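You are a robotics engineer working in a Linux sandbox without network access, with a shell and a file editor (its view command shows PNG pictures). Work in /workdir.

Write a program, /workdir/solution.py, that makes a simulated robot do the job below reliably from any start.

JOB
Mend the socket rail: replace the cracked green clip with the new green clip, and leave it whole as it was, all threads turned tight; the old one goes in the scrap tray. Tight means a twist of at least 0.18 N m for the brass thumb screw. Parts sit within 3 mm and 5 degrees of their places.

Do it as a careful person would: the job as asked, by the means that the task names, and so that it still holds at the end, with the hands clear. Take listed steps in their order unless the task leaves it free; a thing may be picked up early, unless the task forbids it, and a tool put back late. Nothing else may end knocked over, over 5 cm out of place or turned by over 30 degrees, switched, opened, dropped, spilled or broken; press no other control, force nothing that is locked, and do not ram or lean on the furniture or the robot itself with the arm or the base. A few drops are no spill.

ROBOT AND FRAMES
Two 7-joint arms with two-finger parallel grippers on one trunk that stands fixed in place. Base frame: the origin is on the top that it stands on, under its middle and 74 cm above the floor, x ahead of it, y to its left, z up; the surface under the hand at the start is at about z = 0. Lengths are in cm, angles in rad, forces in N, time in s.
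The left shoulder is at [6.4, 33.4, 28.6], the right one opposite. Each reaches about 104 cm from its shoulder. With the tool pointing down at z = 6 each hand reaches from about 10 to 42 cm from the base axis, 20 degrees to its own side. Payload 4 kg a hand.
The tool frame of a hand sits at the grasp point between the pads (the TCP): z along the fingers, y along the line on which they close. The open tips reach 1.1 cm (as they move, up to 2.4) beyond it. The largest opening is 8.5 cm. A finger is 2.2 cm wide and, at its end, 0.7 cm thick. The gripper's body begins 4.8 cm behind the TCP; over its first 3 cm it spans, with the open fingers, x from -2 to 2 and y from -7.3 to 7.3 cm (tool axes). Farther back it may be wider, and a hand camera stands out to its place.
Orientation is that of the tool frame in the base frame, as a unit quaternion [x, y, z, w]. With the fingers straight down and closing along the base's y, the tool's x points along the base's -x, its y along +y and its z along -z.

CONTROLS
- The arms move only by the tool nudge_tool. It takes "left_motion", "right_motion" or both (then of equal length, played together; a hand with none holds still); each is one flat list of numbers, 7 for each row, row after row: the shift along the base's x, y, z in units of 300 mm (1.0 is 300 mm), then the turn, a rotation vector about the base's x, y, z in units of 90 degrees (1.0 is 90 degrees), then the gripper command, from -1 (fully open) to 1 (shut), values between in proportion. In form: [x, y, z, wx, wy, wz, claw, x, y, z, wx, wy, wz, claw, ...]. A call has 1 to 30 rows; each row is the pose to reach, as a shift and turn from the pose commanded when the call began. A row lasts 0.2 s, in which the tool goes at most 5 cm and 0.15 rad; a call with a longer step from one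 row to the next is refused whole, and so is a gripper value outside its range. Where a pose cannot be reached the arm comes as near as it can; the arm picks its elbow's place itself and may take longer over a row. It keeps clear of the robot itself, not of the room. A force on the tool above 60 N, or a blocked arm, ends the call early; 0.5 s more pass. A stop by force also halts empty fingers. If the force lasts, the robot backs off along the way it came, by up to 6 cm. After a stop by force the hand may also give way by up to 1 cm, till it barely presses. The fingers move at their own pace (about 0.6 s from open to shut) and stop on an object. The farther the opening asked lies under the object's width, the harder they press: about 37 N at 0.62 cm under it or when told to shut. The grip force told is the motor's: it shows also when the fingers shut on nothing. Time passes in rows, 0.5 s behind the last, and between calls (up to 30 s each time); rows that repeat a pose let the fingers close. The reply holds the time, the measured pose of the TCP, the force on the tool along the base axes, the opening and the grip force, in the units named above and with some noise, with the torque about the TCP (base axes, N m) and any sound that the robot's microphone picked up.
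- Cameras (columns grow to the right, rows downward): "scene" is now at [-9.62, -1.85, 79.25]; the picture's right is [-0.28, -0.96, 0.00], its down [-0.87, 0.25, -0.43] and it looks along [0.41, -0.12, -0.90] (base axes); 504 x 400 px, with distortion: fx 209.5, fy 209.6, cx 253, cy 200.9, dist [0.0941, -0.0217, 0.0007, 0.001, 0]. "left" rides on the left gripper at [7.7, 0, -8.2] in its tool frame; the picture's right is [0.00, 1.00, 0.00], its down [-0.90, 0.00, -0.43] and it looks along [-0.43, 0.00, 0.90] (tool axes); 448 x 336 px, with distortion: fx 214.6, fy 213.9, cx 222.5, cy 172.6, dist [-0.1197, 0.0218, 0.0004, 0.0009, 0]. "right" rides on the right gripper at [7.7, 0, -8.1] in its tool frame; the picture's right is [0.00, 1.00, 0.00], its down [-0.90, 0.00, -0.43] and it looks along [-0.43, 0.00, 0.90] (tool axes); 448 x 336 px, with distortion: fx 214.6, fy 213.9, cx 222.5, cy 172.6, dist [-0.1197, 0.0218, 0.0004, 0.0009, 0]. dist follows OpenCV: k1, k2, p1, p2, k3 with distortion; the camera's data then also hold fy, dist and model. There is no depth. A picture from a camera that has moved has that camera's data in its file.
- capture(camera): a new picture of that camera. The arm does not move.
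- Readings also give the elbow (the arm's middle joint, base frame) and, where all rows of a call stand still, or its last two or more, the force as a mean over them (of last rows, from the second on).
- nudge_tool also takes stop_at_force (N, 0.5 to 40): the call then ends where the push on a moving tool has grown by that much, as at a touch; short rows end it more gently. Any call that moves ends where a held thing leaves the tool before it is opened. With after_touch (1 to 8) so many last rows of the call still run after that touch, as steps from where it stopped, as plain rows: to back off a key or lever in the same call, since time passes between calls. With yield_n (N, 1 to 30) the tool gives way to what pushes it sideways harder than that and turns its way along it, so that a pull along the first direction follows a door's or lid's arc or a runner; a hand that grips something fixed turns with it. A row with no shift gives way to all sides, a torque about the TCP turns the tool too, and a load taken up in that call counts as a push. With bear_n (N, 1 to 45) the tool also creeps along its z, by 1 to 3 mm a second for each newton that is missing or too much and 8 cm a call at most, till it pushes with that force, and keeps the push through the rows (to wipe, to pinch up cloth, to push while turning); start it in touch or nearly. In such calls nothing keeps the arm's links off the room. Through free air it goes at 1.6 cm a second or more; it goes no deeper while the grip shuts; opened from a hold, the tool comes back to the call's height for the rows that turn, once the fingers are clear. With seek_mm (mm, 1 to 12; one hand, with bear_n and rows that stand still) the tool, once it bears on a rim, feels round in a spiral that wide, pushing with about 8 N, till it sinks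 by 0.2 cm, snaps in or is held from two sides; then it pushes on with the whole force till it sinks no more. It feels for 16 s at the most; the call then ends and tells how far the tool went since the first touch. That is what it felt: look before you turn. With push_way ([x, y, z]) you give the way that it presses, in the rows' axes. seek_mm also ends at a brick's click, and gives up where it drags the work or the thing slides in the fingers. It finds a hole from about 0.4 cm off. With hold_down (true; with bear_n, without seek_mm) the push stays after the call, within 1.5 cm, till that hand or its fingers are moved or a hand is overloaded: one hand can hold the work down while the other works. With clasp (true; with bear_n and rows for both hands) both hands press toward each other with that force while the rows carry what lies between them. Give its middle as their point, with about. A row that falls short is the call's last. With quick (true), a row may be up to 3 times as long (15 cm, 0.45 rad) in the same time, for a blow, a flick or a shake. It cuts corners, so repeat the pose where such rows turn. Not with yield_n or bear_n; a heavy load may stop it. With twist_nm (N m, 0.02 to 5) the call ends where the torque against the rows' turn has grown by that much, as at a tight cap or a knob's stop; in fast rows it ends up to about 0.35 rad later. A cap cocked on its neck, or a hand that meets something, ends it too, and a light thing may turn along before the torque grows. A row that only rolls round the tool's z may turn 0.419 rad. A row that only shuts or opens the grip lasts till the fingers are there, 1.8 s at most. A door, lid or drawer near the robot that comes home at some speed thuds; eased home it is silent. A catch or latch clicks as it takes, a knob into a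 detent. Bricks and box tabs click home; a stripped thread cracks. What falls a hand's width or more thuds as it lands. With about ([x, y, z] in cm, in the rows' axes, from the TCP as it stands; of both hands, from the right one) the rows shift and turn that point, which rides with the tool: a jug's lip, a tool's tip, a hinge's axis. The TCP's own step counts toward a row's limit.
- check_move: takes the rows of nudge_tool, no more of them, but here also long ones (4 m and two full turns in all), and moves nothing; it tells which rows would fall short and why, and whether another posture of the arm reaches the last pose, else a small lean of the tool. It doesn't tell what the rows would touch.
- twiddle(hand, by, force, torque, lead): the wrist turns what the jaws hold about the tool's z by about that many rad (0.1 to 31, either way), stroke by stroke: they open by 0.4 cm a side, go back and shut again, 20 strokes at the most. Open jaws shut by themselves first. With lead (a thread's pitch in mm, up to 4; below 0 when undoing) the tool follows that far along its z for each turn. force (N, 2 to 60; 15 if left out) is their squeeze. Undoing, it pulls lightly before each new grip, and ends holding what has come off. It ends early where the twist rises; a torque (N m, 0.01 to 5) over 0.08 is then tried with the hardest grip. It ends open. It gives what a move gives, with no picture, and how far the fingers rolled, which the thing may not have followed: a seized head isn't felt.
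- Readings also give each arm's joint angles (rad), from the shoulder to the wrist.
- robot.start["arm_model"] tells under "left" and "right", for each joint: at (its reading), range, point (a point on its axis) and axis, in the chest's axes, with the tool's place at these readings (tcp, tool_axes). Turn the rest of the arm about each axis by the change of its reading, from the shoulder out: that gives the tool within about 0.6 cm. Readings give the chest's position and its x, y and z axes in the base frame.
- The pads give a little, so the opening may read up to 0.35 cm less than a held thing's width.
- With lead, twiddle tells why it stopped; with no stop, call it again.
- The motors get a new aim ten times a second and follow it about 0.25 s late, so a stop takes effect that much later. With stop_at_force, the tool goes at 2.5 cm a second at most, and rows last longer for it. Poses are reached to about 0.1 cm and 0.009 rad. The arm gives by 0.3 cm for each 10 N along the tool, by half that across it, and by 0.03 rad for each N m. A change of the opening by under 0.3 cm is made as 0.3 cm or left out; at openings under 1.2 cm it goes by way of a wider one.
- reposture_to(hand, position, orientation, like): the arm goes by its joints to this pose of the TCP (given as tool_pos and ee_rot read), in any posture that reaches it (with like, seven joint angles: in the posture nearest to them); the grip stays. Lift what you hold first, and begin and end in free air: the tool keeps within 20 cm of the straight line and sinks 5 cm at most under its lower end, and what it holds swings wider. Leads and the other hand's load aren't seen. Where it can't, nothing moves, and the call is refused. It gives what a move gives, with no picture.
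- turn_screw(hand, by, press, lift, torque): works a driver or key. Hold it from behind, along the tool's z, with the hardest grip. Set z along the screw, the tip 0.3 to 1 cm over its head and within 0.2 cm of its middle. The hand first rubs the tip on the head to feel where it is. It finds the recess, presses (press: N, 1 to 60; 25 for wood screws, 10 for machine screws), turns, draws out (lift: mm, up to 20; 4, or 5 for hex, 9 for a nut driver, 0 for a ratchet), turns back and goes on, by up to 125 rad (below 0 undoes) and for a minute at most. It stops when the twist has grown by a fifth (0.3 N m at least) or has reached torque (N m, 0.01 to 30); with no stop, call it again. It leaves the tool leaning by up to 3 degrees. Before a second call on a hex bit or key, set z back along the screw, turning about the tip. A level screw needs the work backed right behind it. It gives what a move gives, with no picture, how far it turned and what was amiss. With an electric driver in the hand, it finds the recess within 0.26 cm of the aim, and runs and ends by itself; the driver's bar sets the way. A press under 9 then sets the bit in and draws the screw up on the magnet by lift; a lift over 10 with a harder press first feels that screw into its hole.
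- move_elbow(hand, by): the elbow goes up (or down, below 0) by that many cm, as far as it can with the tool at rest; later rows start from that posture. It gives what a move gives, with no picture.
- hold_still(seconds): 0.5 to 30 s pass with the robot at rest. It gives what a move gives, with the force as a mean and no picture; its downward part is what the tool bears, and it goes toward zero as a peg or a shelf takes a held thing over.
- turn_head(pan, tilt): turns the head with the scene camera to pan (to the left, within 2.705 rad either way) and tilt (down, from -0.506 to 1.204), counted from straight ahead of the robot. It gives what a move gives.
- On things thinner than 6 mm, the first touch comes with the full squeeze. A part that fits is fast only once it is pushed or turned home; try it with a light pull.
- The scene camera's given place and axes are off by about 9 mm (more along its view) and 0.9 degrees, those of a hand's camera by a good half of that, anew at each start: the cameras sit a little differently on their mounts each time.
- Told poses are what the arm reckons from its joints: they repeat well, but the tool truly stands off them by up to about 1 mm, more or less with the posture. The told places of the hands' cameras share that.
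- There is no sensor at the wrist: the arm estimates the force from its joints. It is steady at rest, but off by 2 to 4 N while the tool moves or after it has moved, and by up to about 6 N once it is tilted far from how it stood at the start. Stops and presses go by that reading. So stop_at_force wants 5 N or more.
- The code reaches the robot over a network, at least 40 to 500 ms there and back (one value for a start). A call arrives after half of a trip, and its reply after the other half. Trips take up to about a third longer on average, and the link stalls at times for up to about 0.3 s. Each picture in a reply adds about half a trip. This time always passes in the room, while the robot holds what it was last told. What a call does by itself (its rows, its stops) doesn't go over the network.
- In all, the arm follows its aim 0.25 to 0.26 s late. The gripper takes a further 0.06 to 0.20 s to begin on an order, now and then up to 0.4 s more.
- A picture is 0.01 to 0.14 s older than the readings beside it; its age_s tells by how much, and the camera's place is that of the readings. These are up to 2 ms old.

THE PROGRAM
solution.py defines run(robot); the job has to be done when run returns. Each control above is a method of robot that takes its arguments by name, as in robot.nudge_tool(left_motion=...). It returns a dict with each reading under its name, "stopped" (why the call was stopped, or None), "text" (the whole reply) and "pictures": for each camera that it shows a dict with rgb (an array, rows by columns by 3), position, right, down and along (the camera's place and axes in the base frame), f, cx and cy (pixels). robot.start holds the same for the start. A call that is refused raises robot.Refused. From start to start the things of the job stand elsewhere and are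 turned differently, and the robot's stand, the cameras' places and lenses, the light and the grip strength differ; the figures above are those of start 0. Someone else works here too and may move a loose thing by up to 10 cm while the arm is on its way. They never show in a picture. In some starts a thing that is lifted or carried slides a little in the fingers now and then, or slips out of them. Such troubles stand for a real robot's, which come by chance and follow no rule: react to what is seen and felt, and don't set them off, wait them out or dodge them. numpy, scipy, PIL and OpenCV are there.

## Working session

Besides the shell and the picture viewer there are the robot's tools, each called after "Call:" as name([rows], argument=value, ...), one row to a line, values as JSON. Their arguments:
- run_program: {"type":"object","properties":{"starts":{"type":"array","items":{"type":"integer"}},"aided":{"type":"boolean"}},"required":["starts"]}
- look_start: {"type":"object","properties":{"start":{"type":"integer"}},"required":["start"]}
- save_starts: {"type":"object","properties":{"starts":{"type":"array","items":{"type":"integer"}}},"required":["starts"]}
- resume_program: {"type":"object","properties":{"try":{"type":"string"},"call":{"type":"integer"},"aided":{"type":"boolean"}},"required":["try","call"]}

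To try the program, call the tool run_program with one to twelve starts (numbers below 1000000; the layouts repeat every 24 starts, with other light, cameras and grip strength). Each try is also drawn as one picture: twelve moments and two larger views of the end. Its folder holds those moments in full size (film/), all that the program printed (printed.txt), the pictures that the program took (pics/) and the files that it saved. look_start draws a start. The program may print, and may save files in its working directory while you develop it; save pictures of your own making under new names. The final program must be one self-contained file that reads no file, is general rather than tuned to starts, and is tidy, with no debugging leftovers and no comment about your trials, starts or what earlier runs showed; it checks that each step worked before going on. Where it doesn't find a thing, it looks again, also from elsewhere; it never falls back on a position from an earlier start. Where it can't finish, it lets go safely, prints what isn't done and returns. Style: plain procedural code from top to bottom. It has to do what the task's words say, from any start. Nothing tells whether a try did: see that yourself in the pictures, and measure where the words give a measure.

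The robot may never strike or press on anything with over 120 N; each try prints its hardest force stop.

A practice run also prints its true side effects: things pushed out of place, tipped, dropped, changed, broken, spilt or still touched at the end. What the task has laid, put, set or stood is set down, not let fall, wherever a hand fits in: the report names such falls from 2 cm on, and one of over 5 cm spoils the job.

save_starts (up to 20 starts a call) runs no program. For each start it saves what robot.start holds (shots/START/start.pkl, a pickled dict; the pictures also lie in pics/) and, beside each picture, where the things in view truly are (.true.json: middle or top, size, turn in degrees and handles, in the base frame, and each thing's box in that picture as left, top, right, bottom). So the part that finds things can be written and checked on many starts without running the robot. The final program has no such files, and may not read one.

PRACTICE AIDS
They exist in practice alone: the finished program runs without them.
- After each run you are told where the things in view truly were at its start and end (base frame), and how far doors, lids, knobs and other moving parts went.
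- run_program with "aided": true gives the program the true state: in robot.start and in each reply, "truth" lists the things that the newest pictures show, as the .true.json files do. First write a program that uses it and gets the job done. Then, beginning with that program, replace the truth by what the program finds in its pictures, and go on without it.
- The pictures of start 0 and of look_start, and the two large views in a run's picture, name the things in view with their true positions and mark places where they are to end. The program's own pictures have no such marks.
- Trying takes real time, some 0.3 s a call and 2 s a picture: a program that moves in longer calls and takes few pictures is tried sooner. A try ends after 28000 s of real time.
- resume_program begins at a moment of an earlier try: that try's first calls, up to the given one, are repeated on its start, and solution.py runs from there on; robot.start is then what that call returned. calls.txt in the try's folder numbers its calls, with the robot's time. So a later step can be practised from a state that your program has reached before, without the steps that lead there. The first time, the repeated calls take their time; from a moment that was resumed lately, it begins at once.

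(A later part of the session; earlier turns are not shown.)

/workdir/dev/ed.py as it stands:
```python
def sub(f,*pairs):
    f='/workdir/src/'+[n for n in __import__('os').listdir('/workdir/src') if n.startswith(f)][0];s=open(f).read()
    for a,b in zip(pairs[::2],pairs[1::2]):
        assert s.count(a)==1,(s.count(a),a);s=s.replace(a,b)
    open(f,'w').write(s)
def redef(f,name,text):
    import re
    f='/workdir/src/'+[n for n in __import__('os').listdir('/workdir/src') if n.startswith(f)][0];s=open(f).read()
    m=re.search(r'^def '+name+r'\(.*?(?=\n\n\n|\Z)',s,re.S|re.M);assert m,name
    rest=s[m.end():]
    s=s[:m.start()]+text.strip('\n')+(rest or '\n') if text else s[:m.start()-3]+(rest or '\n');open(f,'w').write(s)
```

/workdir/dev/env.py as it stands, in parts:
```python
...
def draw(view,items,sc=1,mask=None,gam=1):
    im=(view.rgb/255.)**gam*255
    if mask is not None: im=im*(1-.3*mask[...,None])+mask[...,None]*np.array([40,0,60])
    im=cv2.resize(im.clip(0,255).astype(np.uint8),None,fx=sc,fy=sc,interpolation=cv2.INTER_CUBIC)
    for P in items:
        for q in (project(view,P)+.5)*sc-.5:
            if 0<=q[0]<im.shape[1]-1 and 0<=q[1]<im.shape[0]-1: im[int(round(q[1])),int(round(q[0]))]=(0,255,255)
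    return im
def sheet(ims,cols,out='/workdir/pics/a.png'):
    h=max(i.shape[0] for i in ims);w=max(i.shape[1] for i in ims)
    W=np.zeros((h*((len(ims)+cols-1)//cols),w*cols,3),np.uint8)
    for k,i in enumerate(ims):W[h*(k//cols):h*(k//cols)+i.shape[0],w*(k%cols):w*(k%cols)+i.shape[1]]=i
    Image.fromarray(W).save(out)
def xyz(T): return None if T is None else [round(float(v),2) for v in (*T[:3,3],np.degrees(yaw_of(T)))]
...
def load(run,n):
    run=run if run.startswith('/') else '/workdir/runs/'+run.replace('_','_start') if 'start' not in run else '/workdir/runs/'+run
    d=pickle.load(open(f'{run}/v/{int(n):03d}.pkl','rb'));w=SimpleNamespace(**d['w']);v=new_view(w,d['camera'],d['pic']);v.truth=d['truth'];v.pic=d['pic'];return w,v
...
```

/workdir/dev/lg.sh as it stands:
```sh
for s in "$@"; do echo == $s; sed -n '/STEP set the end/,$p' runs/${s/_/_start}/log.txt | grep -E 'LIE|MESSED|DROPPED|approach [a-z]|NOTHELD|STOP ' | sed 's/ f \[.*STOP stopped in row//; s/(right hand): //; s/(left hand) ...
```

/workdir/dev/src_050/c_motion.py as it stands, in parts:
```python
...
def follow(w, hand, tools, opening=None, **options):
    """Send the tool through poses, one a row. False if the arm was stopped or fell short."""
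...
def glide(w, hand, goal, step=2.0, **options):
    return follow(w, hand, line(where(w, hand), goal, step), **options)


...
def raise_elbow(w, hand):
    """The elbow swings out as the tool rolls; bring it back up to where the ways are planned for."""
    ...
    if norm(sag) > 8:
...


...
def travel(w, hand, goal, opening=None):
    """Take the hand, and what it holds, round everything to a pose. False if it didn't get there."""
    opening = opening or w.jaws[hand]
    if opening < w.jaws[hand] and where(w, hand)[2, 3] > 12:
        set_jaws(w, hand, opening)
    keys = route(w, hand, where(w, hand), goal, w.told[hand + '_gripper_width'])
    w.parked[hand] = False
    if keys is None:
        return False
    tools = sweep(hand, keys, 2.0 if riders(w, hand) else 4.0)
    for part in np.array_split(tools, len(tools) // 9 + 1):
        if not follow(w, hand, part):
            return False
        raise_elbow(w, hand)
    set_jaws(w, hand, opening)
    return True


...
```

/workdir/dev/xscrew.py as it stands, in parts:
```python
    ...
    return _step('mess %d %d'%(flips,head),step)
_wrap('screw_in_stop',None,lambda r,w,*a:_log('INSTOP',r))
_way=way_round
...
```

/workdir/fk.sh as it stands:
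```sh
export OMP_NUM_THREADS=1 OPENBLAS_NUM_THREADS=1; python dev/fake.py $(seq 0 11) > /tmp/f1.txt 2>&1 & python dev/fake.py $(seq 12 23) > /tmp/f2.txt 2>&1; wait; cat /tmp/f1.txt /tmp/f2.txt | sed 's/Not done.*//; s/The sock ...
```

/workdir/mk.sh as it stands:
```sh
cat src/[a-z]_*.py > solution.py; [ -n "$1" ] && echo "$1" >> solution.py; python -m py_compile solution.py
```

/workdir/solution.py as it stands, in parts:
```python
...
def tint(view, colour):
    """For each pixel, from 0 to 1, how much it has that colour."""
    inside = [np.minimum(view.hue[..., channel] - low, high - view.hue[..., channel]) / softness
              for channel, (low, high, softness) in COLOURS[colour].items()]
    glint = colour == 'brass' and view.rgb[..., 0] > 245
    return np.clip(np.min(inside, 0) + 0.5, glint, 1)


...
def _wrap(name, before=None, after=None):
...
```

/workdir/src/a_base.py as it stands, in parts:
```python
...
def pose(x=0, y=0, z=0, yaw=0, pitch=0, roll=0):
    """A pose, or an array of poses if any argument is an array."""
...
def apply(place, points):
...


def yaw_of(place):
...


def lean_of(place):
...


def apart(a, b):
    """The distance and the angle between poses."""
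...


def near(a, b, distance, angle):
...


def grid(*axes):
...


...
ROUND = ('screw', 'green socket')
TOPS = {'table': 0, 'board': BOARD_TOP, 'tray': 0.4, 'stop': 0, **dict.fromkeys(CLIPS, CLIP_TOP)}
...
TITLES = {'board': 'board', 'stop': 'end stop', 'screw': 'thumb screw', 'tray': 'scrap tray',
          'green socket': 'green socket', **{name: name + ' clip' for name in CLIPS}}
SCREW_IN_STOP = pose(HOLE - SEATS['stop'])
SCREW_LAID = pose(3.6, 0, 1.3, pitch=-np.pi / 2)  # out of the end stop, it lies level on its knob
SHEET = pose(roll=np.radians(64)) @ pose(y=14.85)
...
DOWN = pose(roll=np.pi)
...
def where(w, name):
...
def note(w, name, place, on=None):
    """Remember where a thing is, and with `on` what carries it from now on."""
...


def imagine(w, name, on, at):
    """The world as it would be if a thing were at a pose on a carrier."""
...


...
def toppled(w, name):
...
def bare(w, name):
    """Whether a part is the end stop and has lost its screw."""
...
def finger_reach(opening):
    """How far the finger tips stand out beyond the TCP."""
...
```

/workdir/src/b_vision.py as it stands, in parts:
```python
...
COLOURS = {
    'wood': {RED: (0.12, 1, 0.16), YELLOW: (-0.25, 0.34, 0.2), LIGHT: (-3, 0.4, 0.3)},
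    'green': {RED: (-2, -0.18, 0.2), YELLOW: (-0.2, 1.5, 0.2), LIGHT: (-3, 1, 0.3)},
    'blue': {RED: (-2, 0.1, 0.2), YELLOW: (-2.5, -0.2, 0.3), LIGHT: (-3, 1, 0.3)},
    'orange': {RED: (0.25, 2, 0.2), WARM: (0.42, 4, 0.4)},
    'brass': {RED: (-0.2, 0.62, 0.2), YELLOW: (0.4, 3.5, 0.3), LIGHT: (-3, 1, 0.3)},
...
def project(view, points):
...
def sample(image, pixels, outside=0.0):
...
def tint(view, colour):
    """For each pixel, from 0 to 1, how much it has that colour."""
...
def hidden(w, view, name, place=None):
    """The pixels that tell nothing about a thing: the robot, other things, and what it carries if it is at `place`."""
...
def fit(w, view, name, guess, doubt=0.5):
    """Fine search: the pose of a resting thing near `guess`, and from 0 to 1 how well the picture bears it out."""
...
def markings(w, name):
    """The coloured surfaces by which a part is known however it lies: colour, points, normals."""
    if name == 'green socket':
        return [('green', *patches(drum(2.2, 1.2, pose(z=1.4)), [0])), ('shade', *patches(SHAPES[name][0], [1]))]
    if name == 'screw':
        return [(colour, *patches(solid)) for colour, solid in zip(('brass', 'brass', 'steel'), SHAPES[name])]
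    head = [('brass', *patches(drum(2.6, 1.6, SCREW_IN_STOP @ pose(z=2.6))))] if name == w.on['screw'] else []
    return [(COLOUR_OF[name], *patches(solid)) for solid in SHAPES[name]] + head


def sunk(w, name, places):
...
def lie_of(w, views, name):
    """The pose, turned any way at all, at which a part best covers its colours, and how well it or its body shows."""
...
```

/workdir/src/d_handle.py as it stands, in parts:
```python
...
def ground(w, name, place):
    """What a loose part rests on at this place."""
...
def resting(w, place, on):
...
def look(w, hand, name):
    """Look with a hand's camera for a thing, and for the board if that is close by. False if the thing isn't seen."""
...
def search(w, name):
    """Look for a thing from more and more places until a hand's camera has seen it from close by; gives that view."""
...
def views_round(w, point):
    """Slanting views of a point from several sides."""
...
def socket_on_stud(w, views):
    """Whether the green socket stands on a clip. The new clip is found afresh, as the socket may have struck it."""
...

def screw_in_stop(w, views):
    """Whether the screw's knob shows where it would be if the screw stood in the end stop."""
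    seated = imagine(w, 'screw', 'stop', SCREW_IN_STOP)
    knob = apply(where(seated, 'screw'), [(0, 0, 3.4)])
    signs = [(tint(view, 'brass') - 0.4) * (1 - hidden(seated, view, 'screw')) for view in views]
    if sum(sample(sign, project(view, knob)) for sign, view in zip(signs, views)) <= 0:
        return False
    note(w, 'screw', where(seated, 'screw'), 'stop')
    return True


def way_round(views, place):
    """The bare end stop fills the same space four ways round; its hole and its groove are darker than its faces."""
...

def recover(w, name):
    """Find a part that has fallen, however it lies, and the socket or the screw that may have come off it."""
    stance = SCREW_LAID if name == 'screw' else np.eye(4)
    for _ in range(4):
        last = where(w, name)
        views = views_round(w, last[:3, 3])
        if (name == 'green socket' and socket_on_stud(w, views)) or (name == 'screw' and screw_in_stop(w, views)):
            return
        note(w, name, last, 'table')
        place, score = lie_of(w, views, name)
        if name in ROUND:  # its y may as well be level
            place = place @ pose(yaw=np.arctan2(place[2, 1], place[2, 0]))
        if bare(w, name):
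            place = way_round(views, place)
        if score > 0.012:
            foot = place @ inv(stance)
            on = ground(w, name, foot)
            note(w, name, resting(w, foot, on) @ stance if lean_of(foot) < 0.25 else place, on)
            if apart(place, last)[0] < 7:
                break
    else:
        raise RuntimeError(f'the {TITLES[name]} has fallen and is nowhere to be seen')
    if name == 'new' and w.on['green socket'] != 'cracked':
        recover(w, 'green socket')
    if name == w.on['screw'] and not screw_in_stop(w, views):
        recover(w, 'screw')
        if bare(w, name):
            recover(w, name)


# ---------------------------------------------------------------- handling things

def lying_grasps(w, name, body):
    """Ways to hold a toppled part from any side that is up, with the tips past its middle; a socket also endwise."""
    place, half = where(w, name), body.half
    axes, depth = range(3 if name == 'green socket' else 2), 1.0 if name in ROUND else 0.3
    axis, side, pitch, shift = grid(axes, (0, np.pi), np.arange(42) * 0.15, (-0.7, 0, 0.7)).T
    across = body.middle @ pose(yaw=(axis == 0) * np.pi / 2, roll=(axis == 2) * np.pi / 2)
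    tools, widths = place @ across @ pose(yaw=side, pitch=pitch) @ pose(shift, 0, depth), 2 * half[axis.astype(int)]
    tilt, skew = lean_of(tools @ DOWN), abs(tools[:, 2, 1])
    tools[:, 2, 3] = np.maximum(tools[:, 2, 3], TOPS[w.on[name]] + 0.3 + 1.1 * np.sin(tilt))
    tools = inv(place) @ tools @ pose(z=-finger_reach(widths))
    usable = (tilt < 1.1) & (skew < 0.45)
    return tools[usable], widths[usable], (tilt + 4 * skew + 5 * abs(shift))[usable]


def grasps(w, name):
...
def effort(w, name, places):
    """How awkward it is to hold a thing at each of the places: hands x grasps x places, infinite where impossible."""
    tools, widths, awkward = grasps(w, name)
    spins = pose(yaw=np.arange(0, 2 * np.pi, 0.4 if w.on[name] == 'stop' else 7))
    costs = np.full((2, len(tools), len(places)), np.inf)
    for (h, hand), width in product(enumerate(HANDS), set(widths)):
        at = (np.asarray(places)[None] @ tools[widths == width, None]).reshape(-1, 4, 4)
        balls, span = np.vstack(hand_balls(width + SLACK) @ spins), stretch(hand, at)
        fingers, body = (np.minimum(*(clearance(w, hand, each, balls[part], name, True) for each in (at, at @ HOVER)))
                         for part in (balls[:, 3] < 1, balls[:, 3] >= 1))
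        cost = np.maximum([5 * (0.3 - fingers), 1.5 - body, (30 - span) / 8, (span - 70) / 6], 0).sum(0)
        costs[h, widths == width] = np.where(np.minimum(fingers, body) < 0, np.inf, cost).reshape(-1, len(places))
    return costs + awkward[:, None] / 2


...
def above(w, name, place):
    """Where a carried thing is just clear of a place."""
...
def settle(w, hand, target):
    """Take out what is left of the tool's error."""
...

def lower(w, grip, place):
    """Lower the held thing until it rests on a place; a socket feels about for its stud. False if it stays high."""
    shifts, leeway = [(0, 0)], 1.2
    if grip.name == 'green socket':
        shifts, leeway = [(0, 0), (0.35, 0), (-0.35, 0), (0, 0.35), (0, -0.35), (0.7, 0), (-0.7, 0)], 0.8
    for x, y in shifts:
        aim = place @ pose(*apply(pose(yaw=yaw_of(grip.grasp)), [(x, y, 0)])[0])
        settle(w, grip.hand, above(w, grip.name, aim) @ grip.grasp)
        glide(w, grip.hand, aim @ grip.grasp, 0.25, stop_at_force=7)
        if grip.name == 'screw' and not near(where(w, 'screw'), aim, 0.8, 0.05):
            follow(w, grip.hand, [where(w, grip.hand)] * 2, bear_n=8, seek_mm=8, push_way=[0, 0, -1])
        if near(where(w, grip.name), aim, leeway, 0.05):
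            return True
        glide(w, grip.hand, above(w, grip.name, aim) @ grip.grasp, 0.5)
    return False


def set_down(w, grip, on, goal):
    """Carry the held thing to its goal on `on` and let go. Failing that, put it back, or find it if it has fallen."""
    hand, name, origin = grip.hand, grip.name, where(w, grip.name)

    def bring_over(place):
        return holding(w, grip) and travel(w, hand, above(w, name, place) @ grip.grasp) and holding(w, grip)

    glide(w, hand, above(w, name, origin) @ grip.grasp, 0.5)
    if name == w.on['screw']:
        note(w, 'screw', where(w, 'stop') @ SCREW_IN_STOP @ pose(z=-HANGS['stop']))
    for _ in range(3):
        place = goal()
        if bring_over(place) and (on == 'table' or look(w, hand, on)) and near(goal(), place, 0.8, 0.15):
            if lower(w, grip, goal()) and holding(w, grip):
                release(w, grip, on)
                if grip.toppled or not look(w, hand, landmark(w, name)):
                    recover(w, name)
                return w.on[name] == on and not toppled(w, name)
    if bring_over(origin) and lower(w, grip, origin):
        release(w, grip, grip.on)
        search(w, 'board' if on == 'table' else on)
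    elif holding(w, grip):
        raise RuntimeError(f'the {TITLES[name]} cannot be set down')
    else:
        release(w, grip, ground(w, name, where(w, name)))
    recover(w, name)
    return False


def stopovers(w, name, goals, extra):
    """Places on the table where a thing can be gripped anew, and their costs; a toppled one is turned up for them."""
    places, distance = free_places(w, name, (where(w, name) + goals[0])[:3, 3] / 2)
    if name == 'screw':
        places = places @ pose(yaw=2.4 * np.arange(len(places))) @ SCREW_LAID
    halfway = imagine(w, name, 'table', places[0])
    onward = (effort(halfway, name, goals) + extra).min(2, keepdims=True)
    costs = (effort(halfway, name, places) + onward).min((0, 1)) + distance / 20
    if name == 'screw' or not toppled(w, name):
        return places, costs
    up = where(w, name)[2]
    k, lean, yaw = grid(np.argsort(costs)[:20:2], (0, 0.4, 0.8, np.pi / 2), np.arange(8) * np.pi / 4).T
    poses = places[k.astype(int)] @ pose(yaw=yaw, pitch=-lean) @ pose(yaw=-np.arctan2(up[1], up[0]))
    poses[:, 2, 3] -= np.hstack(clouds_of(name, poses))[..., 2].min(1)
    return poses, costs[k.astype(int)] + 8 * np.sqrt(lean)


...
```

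```bash
cd /workdir && sed -n '/#402 /,/#418 /p' runs/053_start9/log.txt | cut -c1-150; echo ...; sed -n '/#446 /,/#460 /p' runs/053_start9/log.txt | cut -c1-150; echo; sed -n '/#191 /,/#200 /p' runs/053_start14/log.txt | cut -c1-130; echo ...; awk '/LIE v62/{f=1} f&&/approach screw/{g=1} g{print; if(/RECOVER/)exit}' runs/053_start14/log.txt | grep -v 'bring_over/travel.*[0-9]  $\|raise_elbow' | cut -c1-150 | head -24
```

```text
...

 551.2    #191 nudge l bring_over/travel [32.06, -7.21, 4.31] f [1.2, -1.0, -1.9] w 2.64 31.5 sw32 q7 0.39  
 553.0    #192 move_ l travel/raise_elbow [32.08, -7.21, 4.3] f [0.3, -0.8, -2.6] w 2.64 31.0 sw9 q7 0.28  
 553.0   inhand v44
 555.7    #194 nudge l set_down/lower [32.1, -7.24, 2.79] f [0.2, -1.0, -1.8] w 2.64 31.4 sw9 q7 0.29 STOP stopped in row 8 (left 
 555.7 SHORT [1.179, 0.002]
 561.5    #195 nudge l set_down/lower [32.12, -7.38, 1.95] f [-0.1, 0.1, -0.7] w 2.64 31.8 sw8 q7 0.27 STOP stopped in row 3 (left
 561.5 SHORT [0.852, 0.089]
 563.5    #196 nudge l set_down/lower [32.06, -7.25, 4.3] f [0.8, -0.2, -2.7] w 2.64 31.3 sw10 q7 0.29  
 565.2    #197 nudge l bring_over/travel [32.11, -7.26, 4.32] f [1.2, -0.1, -2.0] w 2.64 30.8 sw10 q7 0.28  
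 565.2   inhand v45
 568.2    #199 nudge l set_down/lower [32.08, -7.3, 2.72] f [0.2, -0.8, -0.7] w 2.64 31.7 sw10 q7 0.29 STOP stopped in row 9 (left
 568.2 SHORT [1.11, 0.01]
 585.5    #200 nudge l set_down/lower [32.24, -6.77, 2.6] f [0.8, -0.4, 5.9] w 2.64 31.6 sw13 q7 0.39  !! ['the left tool went sin
...
 901.2 approach screw ('right', -180, 61)
 902.9    #337 nudge r take/set_jaws [32.09, -9.12, 2.62] f [0.2, 1.6, 0.6] w 2.53 37.5 sw13 q7 -0.13  
 902.9   inhand v64
 905.4    #339 nudge r carry/set_down [32.18, -9.11, 5.29] f [0.3, 2.1, -1.0] w 2.53 36.7 sw11 q7 -0.27  
 916.1    #343 nudge r bring_over/travel [12.36, 7.98, 6.83] f [-0.5, 3.8, 0.4] w 2.53 37.4 sw56 q7 3.06  !! ['right hand out of reach, approached as 
 916.1 SHORT [0.204, 0.056]
 917.4    #344 nudge r bring_over/travel [12.28, 8.27, 6.87] f [-0.9, 4.1, 0.5] w 2.53 37.4 sw56 q7 3.06  !! ['right hand out of reach, approached as 
 917.4 off [0.343, 0.041]
 918.4   inhand v65
 918.4   see v66 r board ok [0.61] at [26.05, 20.06, 0.0] y-115.3 ERR [0.05, -0.04] dz 0.00 dyaw -0.3 tilt 0
 918.4   see v66 r stop ok [0.58, 0.5, 0.49, 0.44, 0.41, 0.56, 0.49, 0.41, 0.47] at [14.92, -7.91, 0.0] y-15.6 ERR [0.72, -0.06] dz 0.00 dyaw -15.9 ti
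 918.4 NOROUTE right
 932.4   inhand v67
 935.8    #354 nudge r set_down/lower [32.12, -9.15, 2.64] f [-0.3, 1.4, 0.4] w 2.53 37.5 sw15 q7 -0.15  
 937.6    #355 nudge r withdraw/set_jaws [32.11, -9.15, 2.63] f [-0.3, 1.4, 1.0] w 3.91 0.1 sw15 q7 -0.15  
 939.5    #356 nudge r release/withdraw [31.85, -12.09, 7.86] f [0.0, 1.8, -0.2] w 3.91 0.0 sw12 q7 -0.37  
 939.5 SEARCH stop
 941.6    #357 nudge r visit/travel [26.88, -4.66, 12.4] f [0.5, 2.1, -0.1] w 3.91 0.1 sw9 q7 -1.18  
 943.8    #358 nudge r visit/travel [17.36, 4.55, 17.72] f [1.6, -0.1, 0.1] w 3.91 0.1 sw10 q7 -1.57  
 945.9    #359 nudge r visit/travel [7.56, 9.96, 21.37] f [0.8, -0.4, 0.2] w 3.91 0.1 sw10 q7 -1.66  
 947.8    #360 nudge r travel/set_jaws [7.56, 9.96, 21.38] f [0.8, -0.4, 0.2] w 8.51 0.0 sw10 q7 -1.66  
 947.8   see v68 r stop ok [1.0] at [15.11, -8.56, 0.0] y0.2 ERR [0.06, 0.04] dz 0.00 dyaw -0.0 tilt 0
 949.9    #362 nudge r visit/travel [7.46, 10.05, 19.39] f [0.0, -0.9, 0.9] w 8.51 0.0 sw11 q7 -1.65  
 949.9   see v69 r stop ok [1.0] at [15.11, -8.53, 0.0] y0.1 ERR [0.09, 0.03] dz 0.00 dyaw -0.2 tilt 0
```

```bash
cd /workdir && grep -E '#4(0[5-9]|1[0-8]) ' runs/053_start9/log.txt | cut -c8-130; echo ...;  awk '/#44[5-7] /{f=1} f{print} /#459 /{exit}' runs/053_start9/log.txt | cut -c8-175; python - <<'E'
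exec(open('/workdir/dev/env.py').read())
ims=[]
for r,n in (('053_9',97),('053_9',98),('053_9',105),('053_14',66)):
    w,v=load(r,n);ims.append(draw(v,[],1,hidden(w,v,'stop')))
    if r=='053_9': print(n,w.told['right_elbow'],w.told['left_elbow'],w.told['left_tool_pos'],xyz(where(w,'leaflet')))
sheet(ims,4)
E
```

```text
   #405 nudge r bring_over/travel [31.73, 38.79, 4.74] f [-1.3, 1.8, -3.7] w 2.6 36.1 sw-46 q7 1.03  
   #406 move_ r travel/raise_elbow [31.7, 38.87, 4.72] f [-1.0, 3.2, -0.8] w 2.6 36.6 sw-19 q7 -1.20  
   #407 nudge r bring_over/travel [30.55, 38.92, 4.47] f [-0.4, 0.9, -3.5] w 2.6 36.5 sw3 q7 -0.34  
   #409 nudge r lower/settle [30.39, 38.93, 4.46] f [-1.9, 1.3, -5.1] w 2.6 36.5 sw2 q7 -0.35  
   #410 nudge r set_down/lower [30.37, 39.03, 2.16] f [-2.4, 0.5, -1.8] w 2.6 36.2 sw3 q7 -0.33 STOP stopped in row 12 (rig
   #411 nudge r withdraw/set_jaws [30.43, 39.02, 2.22] f [-1.0, 2.0, -3.3] w 3.87 0.0 sw3 q7 -0.33  
   #412 nudge r release/withdraw [30.51, 33.56, 4.79] f [-1.7, 4.2, -2.6] w 3.87 0.0 sw4 q7 -0.28  
   #413 nudge r visit/travel [31.39, 34.64, 5.89] f [-0.8, 2.9, -1.2] w 3.87 0.1 sw-12 q7 -1.12  
   #414 nudge r visit/travel [30.62, 35.73, 7.78] f [-0.6, 0.9, -2.2] w 3.87 0.1 sw-50 q7 -1.60 STOP stopped in row 7 (righ
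   #415 nudge r <genexpr>/travel [23.9, 30.34, 14.26] f [-1.7, 0.9, -0.1] w 3.87 0.1 sw-55 q7 -1.57 STOP stopped in row 7 (
   #416 nudge r <genexpr>/travel [22.86, 28.98, 13.95] f [-1.0, -0.3, 0.4] w 3.87 0.0 sw-55 q7 -1.55 STOP stopped in row 3 
   #417 nudge r <genexpr>/travel [12.15, 13.17, 16.0] f [-1.7, 1.6, -1.5] w 3.87 0.0 sw-48 q7 -1.62  !! ['hardest press of 
   #418 move_ r travel/raise_elbow [12.09, 13.21, 15.99] f [-0.7, 0.3, -1.3] w 3.87 0.0 sw-11 q7 -0.49  !! ['hardest press 
...
   #445 nudge l bring_over/travel [25.73, 25.63, 7.08] f [-3.6, 1.1, -2.8] w 2.52 29.3 sw-12 q7 0.09  !! ['hardest press of base, trunk or arm so far: 82 N', 'stops so 
  inhand v104
  see v105 l board ok [0.9] at [44.08, 33.71, 0.0] y-130.7 ERR [0.38, -0.19] dz 0.00 dyaw -1.7 tilt 0
  see v105 l stop ok [0.99] at [18.21, -8.67, 0.0] y1.3 ERR [-0.06, 0.05] dz 0.00 dyaw -0.4 tilt 0
   #448 nudge l lower/settle [25.71, 25.58, 7.07] f [-3.5, 0.9, -2.3] w 2.52 28.7 sw-12 q7 0.08  !! ['hardest press of base, trunk or arm so far: 82 N', 'stops so far: 
   #449 nudge l set_down/lower [25.62, 25.68, 6.31] f [-3.2, 0.8, -0.3] w 2.52 29.6 sw-12 q7 0.11 STOP stopped in row 5 (left hand): the force on the tool changed by as
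SHORT [1.961, 0.002]
   #450 nudge l set_down/lower [25.89, 25.06, 6.29] f [-1.1, 4.5, 3.8] w 2.52 29.0 sw-11 q7 0.09  !! ['the left tool went since the first touch: [0.22, -0.57, -0.02]', 
SHORT [0.677, 0.0]
   #451 nudge l set_down/lower [25.64, 25.62, 6.77] f [-1.6, 1.8, -4.4] w 2.52 29.3 sw-12 q7 0.09  !! ['hardest press of base, trunk or arm so far: 82 N', 'stops so far
off [0.286, 0.002]
   #452 nudge l bring_over/travel [25.65, 25.55, 7.04] f [-1.1, 1.9, -4.2] w 2.52 29.3 sw-12 q7 0.08  !! ['hardest press of base, trunk or arm so far: 82 N', 'stops so 
  inhand v106
  see v107 l board ok [0.87] at [44.11, 33.68, 0.0] y-130.8 ERR [0.41, -0.22] dz 0.00 dyaw -1.8 tilt 0
  see v107 l stop ok [0.99] at [19.31, -8.09, 0.0] y0.4 ERR [-0.03, 0.04] dz 0.00 dyaw -0.4 tilt 0
   #455 nudge l bring_over/travel [25.42, 24.47, 7.07] f [-1.4, 2.1, -3.3] w 2.52 29.2 sw-11 q7 0.07  !! ['hardest press of base, trunk or arm so far: 82 N', 'stops so 
  inhand v108
  see v109 l board ok [0.91] at [44.09, 33.69, 0.0] y-130.8 ERR [0.39, -0.21] dz 0.00 dyaw -1.8 tilt 0
  see v109 l stop ok [1.0] at [19.34, -8.08, 0.0] y0.8 ERR [-0.06, 0.03] dz 0.00 dyaw -0.0 tilt 0
   #458 nudge l lower/settle [25.37, 24.31, 7.04] f [-1.6, 2.2, -2.9] w 2.52 28.9 sw-11 q7 0.07  !! ['hardest press of base, trunk or arm so far: 82 N', 'stops so far: 
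   #459 nudge l set_down/lower [25.41, 24.33, 6.31] f [-2.0, 2.1, -0.3] w 2.52 29.5 sw-11 q7 0.09 STOP stopped in row 6 (left hand): the force on the tool changed by as
97 [23.79, 0.69, 46.39] [14.28, 45.91, 67.8] [8.63, 68.88, 16.03] [37.48, 10.42, 0.0, -136.46]
98 [9.49, -28.09, 70.19] [29.7, 37.41, 63.12] [35.31, 40.35, 12.58] [37.48, 10.42, 0.0, -136.46]
105 [9.49, -28.09, 70.19] [37.09, 36.4, 56.82] [25.73, 25.63, 7.08] [37.48, 10.42, 0.0, -136.46]
```

View /workdir/pics/a.png

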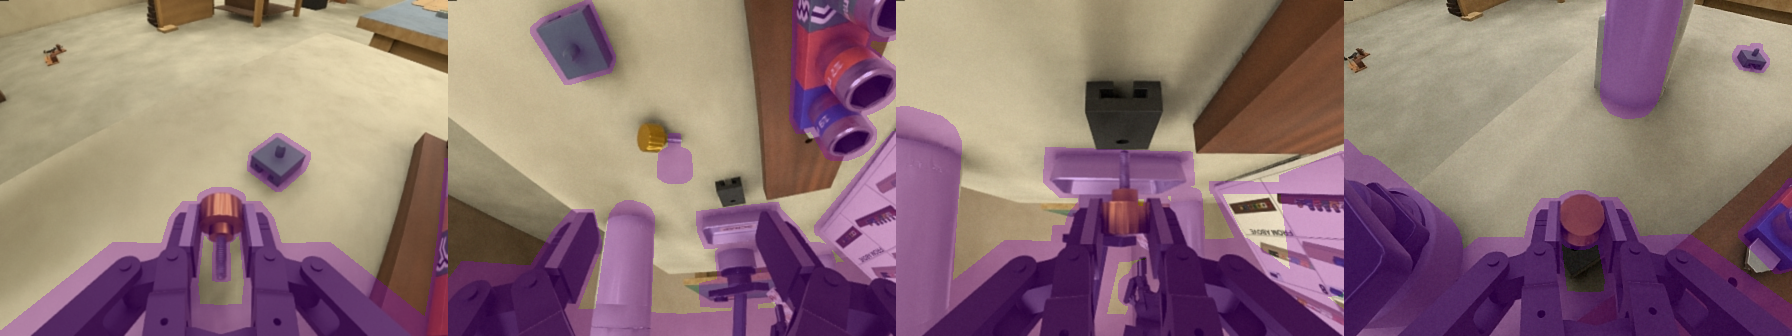

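```bash
cd /workdir && python - <<'E'
exec(open('dev/ed.py').read())
sub('a',"pose(3.6, 0, 1.3, pitch=-np.pi / 2)","pose(3.6, 0, 1.3, pitch=-1.57)")
sub('c',
"""        if not follow(w, hand, part):
            return False
        raise_elbow(w, hand)
""",
"""        kept_up = follow(w, hand, part)
        raise_elbow(w, hand)
        if not kept_up:
            return False
""")
redef('d','screw_in_stop','''
def knob_shows(w, views, stop):
    """Whether the screw's knob shows where it would be if the screw stood in an end stop at that pose."""
    seated = imagine(imagine(w, 'stop', 'table', stop), 'screw', 'stop', SCREW_IN_STOP)
    knob = apply(where(seated, 'screw'), [(0, 0, 3.4)])
    signs = [(tint(view, 'brass') - 0.4) * (1 - hidden(seated, view, 'screw')) for view in views]
    return sum(sample(sign, project(view, knob))[0] for sign, view in zip(signs, views)) > 0
''')
redef('d','recover','''
def recover(w, name):
    """Find a part that has fallen, however it lies, and the socket or the screw that may have come off it."""
    stance, leeway = (SCREW_LAID, 0.15) if name == 'screw' else (np.eye(4), 0.25)
    for _ in range(4):
        last = where(w, name)
        views = views_round(w, last[:3, 3])
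        if name == 'green socket' and socket_on_stud(w, views):
            return
        if name == 'screw' and knob_shows(w, views, where(w, 'stop')):
            note(w, name, where(w, 'stop') @ SCREW_IN_STOP, 'stop')
            return
        note(w, name, last, 'table')
        place, score = lie_of(w, views, name)
        if name in ROUND:  # its y may as well be level
            place = place @ pose(yaw=np.arctan2(place[2, 1], place[2, 0]))
        emptied = name == 'stop' and not knob_shows(w, views, place)
        if emptied:
            place = way_round(views, place)
        if score > 0.012:
            foot = place @ inv(stance)
            on = ground(w, name, foot)
            note(w, name, resting(w, foot, on) @ stance if lean_of(foot) < leeway else place, on)
            if apart(place, last)[0] < 7:
                break
    else:
        raise RuntimeError(f'the {TITLES[name]} has fallen and is nowhere to be seen')
    if name == 'new' and w.on['green socket'] != 'cracked':
        recover(w, 'green socket')
    if emptied and not bare(w, name):
        recover(w, 'screw')
''')
redef('d','lower','''
def lower(w, grip, place):
    """Lower the held thing until it rests on a place, feeling about for a stud or a hole. False if it stays high."""
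    shifts, leeway = [(0, 0)], 1.2
    if grip.name in ROUND:
        shifts, leeway = [(0, 0), (1, 0), (-1, 0), (0, 1), (0, -1), (2, 0), (-2, 0), (3, 0), (-3, 0)], 0.8
    for x, y in 0.27 * np.array(shifts):
        aim = place @ pose(*apply(pose(yaw=yaw_of(grip.grasp)), [(x, y, 0)])[0])
        settle(w, grip.hand, above(w, grip.name, aim) @ grip.grasp)
        glide(w, grip.hand, aim @ grip.grasp, 0.25, stop_at_force=7)
        if near(where(w, grip.name), aim, leeway, 0.05):
            return True
        glide(w, grip.hand, above(w, grip.name, aim) @ grip.grasp, 0.5)
    return False
''')
redef('d','lying_grasps','''
def lying_grasps(w, name, body):
    """Ways to hold a toppled part from any side that is up, with the tips past its middle; a socket also endwise."""
    place, half = where(w, name), body.half
    axes, sides = {'screw': ([1], 8), 'green socket': ([0, 1, 2], 2)}.get(name, ([0, 1], 2))
    axis, side, pitch, shift = grid(axes, np.arange(sides) * 2 * np.pi / sides, np.arange(42) * 0.15, (-0.7, 0, 0.7)).T
    across = place @ body.middle @ pose(yaw=(axis == 0) * np.pi / 2, roll=(axis == 2) * np.pi / 2)
    tools = across @ pose(yaw=side, pitch=pitch) @ pose(shift, 0, 1.0 if name in ROUND else 0.3)
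    widths, tilt, skew = 2 * half[axis.astype(int)], lean_of(tools @ DOWN), abs(tools[:, 2, 1])
    tools[:, 2, 3] = np.maximum(tools[:, 2, 3], TOPS[w.on[name]] + 0.3 + 1.1 * np.sin(tilt))
    tools = inv(place) @ tools @ pose(z=-finger_reach(widths))
    usable = (tilt < 1.1) & (skew < 0.45)
    return tools[usable], widths[usable], (tilt + 4 * skew + 5 * abs(shift))[usable]
''')
sub('d',
"""    if name == 'screw' or not toppled(w, name):
        return places, costs
""",
"""    if name == 'screw':
        k, roll = grid(np.argsort(costs)[:12], np.arange(8) * np.pi / 4).T
        return places[k.astype(int)] @ pose(yaw=roll), costs[k.astype(int)]
    if not toppled(w, name):
        return places, costs
""",
"""        cost = np.maximum([5 * (0.3 - fingers), 1.5 - body, (30 - span) / 8, (span - 70) / 6], 0).sum(0)
""",
"""        strains = [5 * (0.3 - fingers), 1.5 - body, (30 - span) / 8, (span - 70) / 6, 6 * (lean_of(at @ DOWN) - 0.85)]
        cost = np.maximum(strains, 0).sum(0)
""",
"(on == 'table' or look(w, hand, on))","(on in ('table', 'stop') or look(w, hand, on))")
exec(open('/workdir/dev/env.py').read())
ims=[]
for n in range(29,33):
    w,v=load('053_1',n);ims.append(draw(v,[],1,tint(v,'brass')*(1-hidden(w,v,'screw'))*2))
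sheet(ims,4)
E
awk 'length>120' src/[a-e]*.py
```

```text
(no output)
```

View /workdir/pics/a.png

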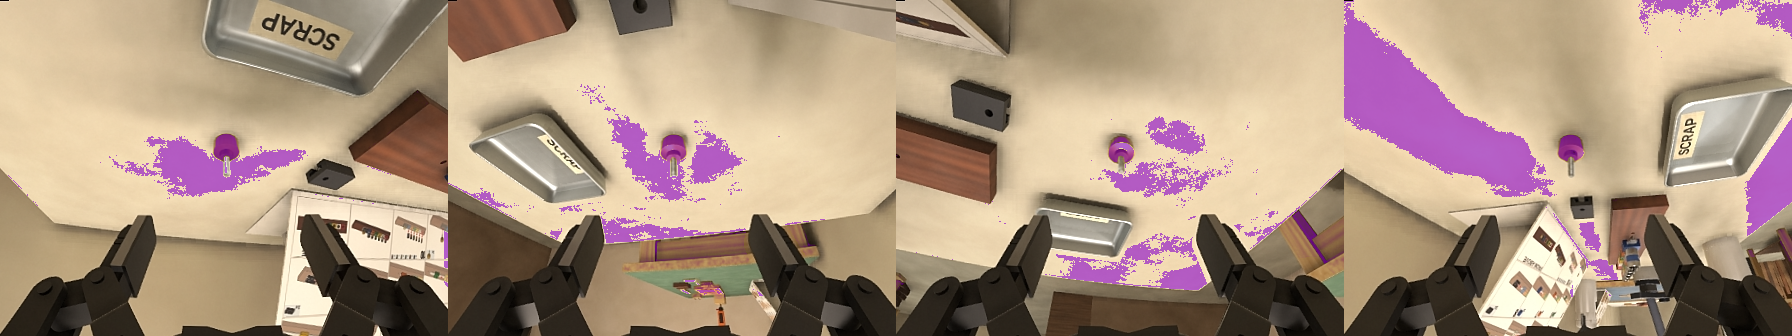

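```bash
cd /workdir && export OMP_NUM_THREADS=1 OPENBLAS_NUM_THREADS=1; cat > dev/gl.py <<'E'
exec(open('/workdir/dev/env.py').read())
import re,os
from scipy.ndimage import label
def mk(mode):
    def tint(view,colour):
        inside = [np.minimum(view.hue[..., channel] - low, high - view.hue[..., channel]) / softness for channel, (low, high, softness) in COLOURS[colour].items()]
        g={0:view.rgb[...,0]>245,1:view.rgb[...,1]>245,2:0}[mode]
        return np.clip(np.min(inside,0)+.5,g,1)
    return tint
n=0
for f in sorted(glob.glob('/workdir/runs/*/log.txt')):
    for l in open(f):
        m=re.search(r'see v(\d+) . screw',l)
        if m and os.path.exists(f[:-7]+'v/%03d.pkl'%int(m[1])):
            run=f.split('/')[-2]
            try:
                w,v=load(run,m[1]);t=v.truth['brass thumb screw'];P=pose(*t['centre'][:2],t['foot_top_z'][0]);out=[]
                for mode in range(3):
                    tint=mk(mode);Q,s=fit(w,v,'screw',P@pose(.15,.1));out.append((round(float(s),2),round(float(norm((Q-P)[:2,3])),2)))
            except Exception as e: continue
            n+=1
            if np.ptp(out,axis=0).max()>.06: print(run,m[1],out)
print(n)
for k in range(29,33):
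    w,v=load('053_1',k);print((v.rgb[...,0]>245).mean(),(v.rgb[...,1]>245).mean())
r=[]
for f in glob.glob('/workdir/runs/0[345]*/pics/*1_*t.png'):
    a=np.array(Image.open(f).convert('RGB'));r.append(((a[...,0]>245).mean(),(a[...,1]>245).mean()))
print(len(r),np.percentile(r,[50,90,97,99.5],axis=0).round(3))
E
time python dev/gl.py
```

```text
010_start12 13 [(1.0, 0.23), (1.0, 0.23), (0.13, 0.18)]
010_start12 16 [(0.94, 0.31), (0.93, 0.32), (0.66, 0.27)]
010_start15 16 [(0.84, 0.41), (0.84, 0.41), (0.63, 0.4)]
010_start8 11 [(1.0, 0.16), (1.0, 0.16), (0.78, 0.15)]
010_start8 13 [(0.94, 0.13), (0.94, 0.13), (0.44, 0.16)]
016_start12 11 [(0.89, 0.17), (0.91, 0.17), (0.49, 0.15)]
019_start23 78 [(0.85, 0.16), (0.87, 0.16), (0.75, 0.16)]
024_start101 61 [(0.96, 0.14), (0.92, 0.13), (0.79, 0.11)]
024_start110 10 [(0.89, 0.21), (0.78, 0.21), (0.78, 0.21)]
030_start372 12 [(0.89, 0.12), (0.85, 0.13), (0.53, 0.15)]
030_start372 72 [(1.0, 0.13), (1.0, 0.13), (0.13, 0.1)]
038_start119 29 [(0.94, 0.05), (0.95, 0.05), (0.73, 0.06)]
038_start119 30 [(0.9, 0.05), (0.9, 0.05), (0.7, 0.06)]
045_start516 10 [(0.87, 0.12), (0.87, 0.12), (0.69, 0.11)]
045_start516 61 [(0.87, 0.13), (0.93, 0.13), (0.87, 0.13)]
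046_start372 62 [(1.0, 0.18), (1.0, 0.18), (0.14, 0.15)]
046_start516 10 [(0.87, 0.09), (0.87, 0.09), (0.75, 0.07)]
052_start2 46 [(0.89, 0.09), (0.89, 0.09), (0.61, 0.09)]
320
0.07713515093537415 0.010642538265306123
0.04945259353741496 0.0034545068027210884
0.051678093112244895 0.0027901785714285715
0.18580596301020408 0.03118356717687075
548 [[0.    0.   ]
 [0.006 0.004]
 [0.027 0.016]
 [0.227 0.035]]
real	0m38.788s
user	0m36.751s
sys	0m0.279s
```

```bash
cd /workdir && python - <<'E'
exec(open('dev/ed.py').read())
sub('b',"view.rgb[..., 0] > 245","view.rgb[..., 1] > 245")
s=open('dev/xscrew.py').read()
s=s.replace("_wrap('screw_in_stop',","_wrap('knob_shows',").replace("'INSTOP'","'KNOB'")
open('dev/xscrew.py','w').write(s)
E
sed -i "s/LIE|MESSED/LIE|WAY|KNOB True|MESSED/" dev/lg.sh
cat src/[a-e]_*.py > solution.py; timeout 570 bash fk.sh > /tmp/fk.out; grep -c mended /tmp/f1.txt /tmp/f2.txt; bash mk.sh "$(cat dev/xscrew.py)
STEPS[3:]=[_mess(0)]"
```

```text
/tmp/f1.txt:0
/tmp/f2.txt:0
```

```bash
cd /workdir; head -c 1500 /tmp/f1.txt; pgrep -fa fake.py; cat dev/fake.py
```

```text
0 Stopped because the end stop cannot be gripped. Not done: set the end stop aside; slide the clips off; fetch the new clip; move the socket to the new clip; scrap the cracked clip; slide the clips on; put the end stop back; tighten the thumb screw; check the rail; take the hands clear
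    [ -3. -18.] -61 scr:L0/0 sim 188 cpu 2
1 Stopped because the end stop cannot be gripped. Not done: set the end stop aside; slide the clips off; fetch the new clip; move the socket to the new clip; scrap the cracked clip; slide the clips on; put the end stop back; tighten the thumb screw; check the rail; take the hands clear
    [  2. -15.] -12 scr:R60/0 sim 170 cpu 2
2 Stopped because the end stop cannot be gripped. Not done: set the end stop aside; slide the clips off; fetch the new clip; move the socket to the new clip; scrap the cracked clip; slide the clips on; put the end stop back; tighten the thumb screw; check the rail; take the hands clear
    [  7. -14.] -65 scr:R30/0 sim 165 cpu 2
3 Stopped because the end stop cannot be gripped. Not done: set the end stop aside; slide the clips off; fetch the new clip; move the socket to the new clip; scrap the cracked clip; slide the clips on; put the end stop back; tighten the thumb screw; check the rail; take the hands clear
    [46. 56.] -147 scr:R180/0 sim 163 cpu 2
4 Stopped because the end stop cannot be gripped. Not done: set the end stop aside; slide the clips off; fetch the new clip; move the socket to the new clip; scrap the cracked c# kinematic dry run of the planning, without pictures or physics
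exec(open('/workdir/dev/env.py').read())
import os
C=pickle.load(open('/workdir/dev/coarse.pkl','rb'));L=pickle.load(open('/workdir/dev/layouts.pkl','rb'))
class Fake:
    class Refused(Exception):pass
    def __init__(s,n):s.start=start_of(n);s.st=dict(s.start);s.st['stopped']=None;s.t=0
    def nudge_tool(s,**k):
        for h in HANDS:
            if h+'_motion' in k:
                r=np.reshape(k[h+'_motion'],(-1,7));R=Rotation.from_rotvec(np.r_[[[0,0,0]],r[:,3:6]]*np.pi/2)
                assert len(r)<=30 and norm(np.diff(np.r_[[[0,0,0]],r[:,:3]],axis=0),axis=1).max()*30<=5 and (R[1:]*R[:-1].inv()).magnitude().max()<=.15 and abs(r[:,6]).max()<=1
                s.st[h+'_tool_pos']=s.st[h+'_tool_pos']+r[-1,:3]*30;s.st[h+'_ee_rot']=(R[-1]*Rotation.from_quat(s.st[h+'_ee_rot'])).as_quat()
                o=(1-r[-1,6])*4.25;s.st[h+'_gripper_width']=o+.9*(o<3);s.st[h+'_grip_force']=30*(o<3);s.t+=len(r)*.2+.8
                T=where(SimpleNamespace(told=s.st),h);W=T[:3,3]-WRIST*T[:3,2]-SHOULDER[h];d=norm(W);e=np.arcsin(W[2]/d)+np.arccos(min(1,(UPPER_ARM**2+d*d-FOREARM**2)/2/UPPER_ARM/d))
                s.st[h+'_elbow']=SHOULDER[h]+UPPER_ARM*np.r_[W[:2]/norm(W[:2])*np.cos(e),np.sin(e)]
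        return dict(s.st)
    def twiddle(s,hand,by,**k):
        s.st[hand+'_gripper_width']=2.6 if by<0 else 3.4;s.st[hand+'_grip_force']=20*(by<0)
        if by<0:s.st[hand+'_tool_pos']=s.st[hand+'_tool_pos']+[0,0,.9]
        s.thr=getattr(s,'thr',0);d=max(min(by,31-s.thr),0);s.thr+=d;return dict(s.st,stopped='come off' if by<0 else 'torque' if d<by else None,**{'fingers rolled':d})
    def capture(s,camera):return s.start
def capture(w,c):return SimpleNamespace(eye=np.eye(4),camera=c)
def calibrate(*a):return True
def tint(*a):return np.zeros((2,2))
def project(v,P):return P[...,:2]*0
def spot(w,v,n,around,spread):return TRUE[n]
def fit(w,v,n,g,*a,**k):return g,1
_take=take
def take(w,n,*a,**k):
    r=_take(w,n,*a,**k)
    if r is None:LOG.append(n[:3]+':NONE')
    else:
        G=inv(w.at[n]);LOG.append('%s:%s%d/%d'%(n[:3],r.hand[0].upper(),round(np.degrees(yaw_of(G))),round(np.degrees(np.arcsin(G[2,0])))))
    return r
_route=route
def route(w,h,a,b,balls):
    r=_route(w,h,a,b,balls)
    if r is None:LOG.append('NOROUTE-'+sys._getframe(2).f_code.co_name)
    elif riders(w,h) and sys._getframe(1).f_code.co_name=='travel':
        n=[k for k in w.on if w.on[k]==h][0];p=(inv(where(w,'board'))@b@w.at[n])[:2,3];LOG.append('(z%.0f>%.0f,%.0f)'%(r[:,2].max()-a[2,3]+where(w,n)[2,3],*p))
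    return r
if __name__=='__main__':
  for s in map(int,sys.argv[1:]):
    l=L[s%24];rg=np.random.default_rng(s);TRUE=dict(board=pose(*l['c'],0,l['yaw']),new=pose(*l['clip'],0,l['clipyaw']));D=TRUE['board']@inv(C[s%24]['board']);TRUE['leaflet']=D@C[s%24]['leaflet'];TRUE['tray']=D@C[s%24].get('tray',pose(*l['tray'],0,-.8))
    if s>=24:
        SHAKE=float(os.environ.get('SHAKE',1));B=TRUE['board'];M=B@pose(*rg.uniform(-SHAKE,SHAKE,2),0,rg.uniform(-.03,.03)*SHAKE)@inv(B);TRUE={k:M@v for k,v in TRUE.items()}
        CLIPSHAKE=float(os.environ.get('CLIPSHAKE',0));ww=SimpleNamespace(on={k:'table' for k in TRUE},at=TRUE)
        for _ in range(200):
            P=TRUE['new']@pose(*rg.uniform(-CLIPSHAKE,CLIPSHAKE,2),0,rg.uniform(-.07,.07)*CLIPSHAKE)
            if room_around(ww,P[None,:3,3]+(0,0,1),TRUNK,'new')[0]>5:TRUE['new']=P;break
    LOG=[];r=Fake(s%24);t=time.time();print(s,end=' ');run(r);print('   ',TRUE['new'][:2,3].round(),round(np.degrees(yaw_of(TRUE['new']))),*LOG,'sim',round(r.t),'cpu',round(time.time()-t),flush=True)
```

```bash
cd /workdir && sed -i "s/=o+.9\*(o<3);/=3.4 if abs(o-2.87)<.005 else o+.9*(o<3);/" dev/fake.py; timeout 570 bash fk.sh > /tmp/fk.out; grep -c mended /tmp/f1.txt /tmp/f2.txt; tail -2 solution.py
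```

```text
/tmp/f1.txt:12
/tmp/f2.txt:12
    P=_way(views,place);t=_T.get('end stop');_log('WAY v%d lean %.0f yaw %.0f'%(_N[0],np.degrees(lean_of(P)),np.degrees(yaw_of(P))),t and (t['tilt'],t['yaw']));return P
STEPS[3:]=[_mess(0)]
```

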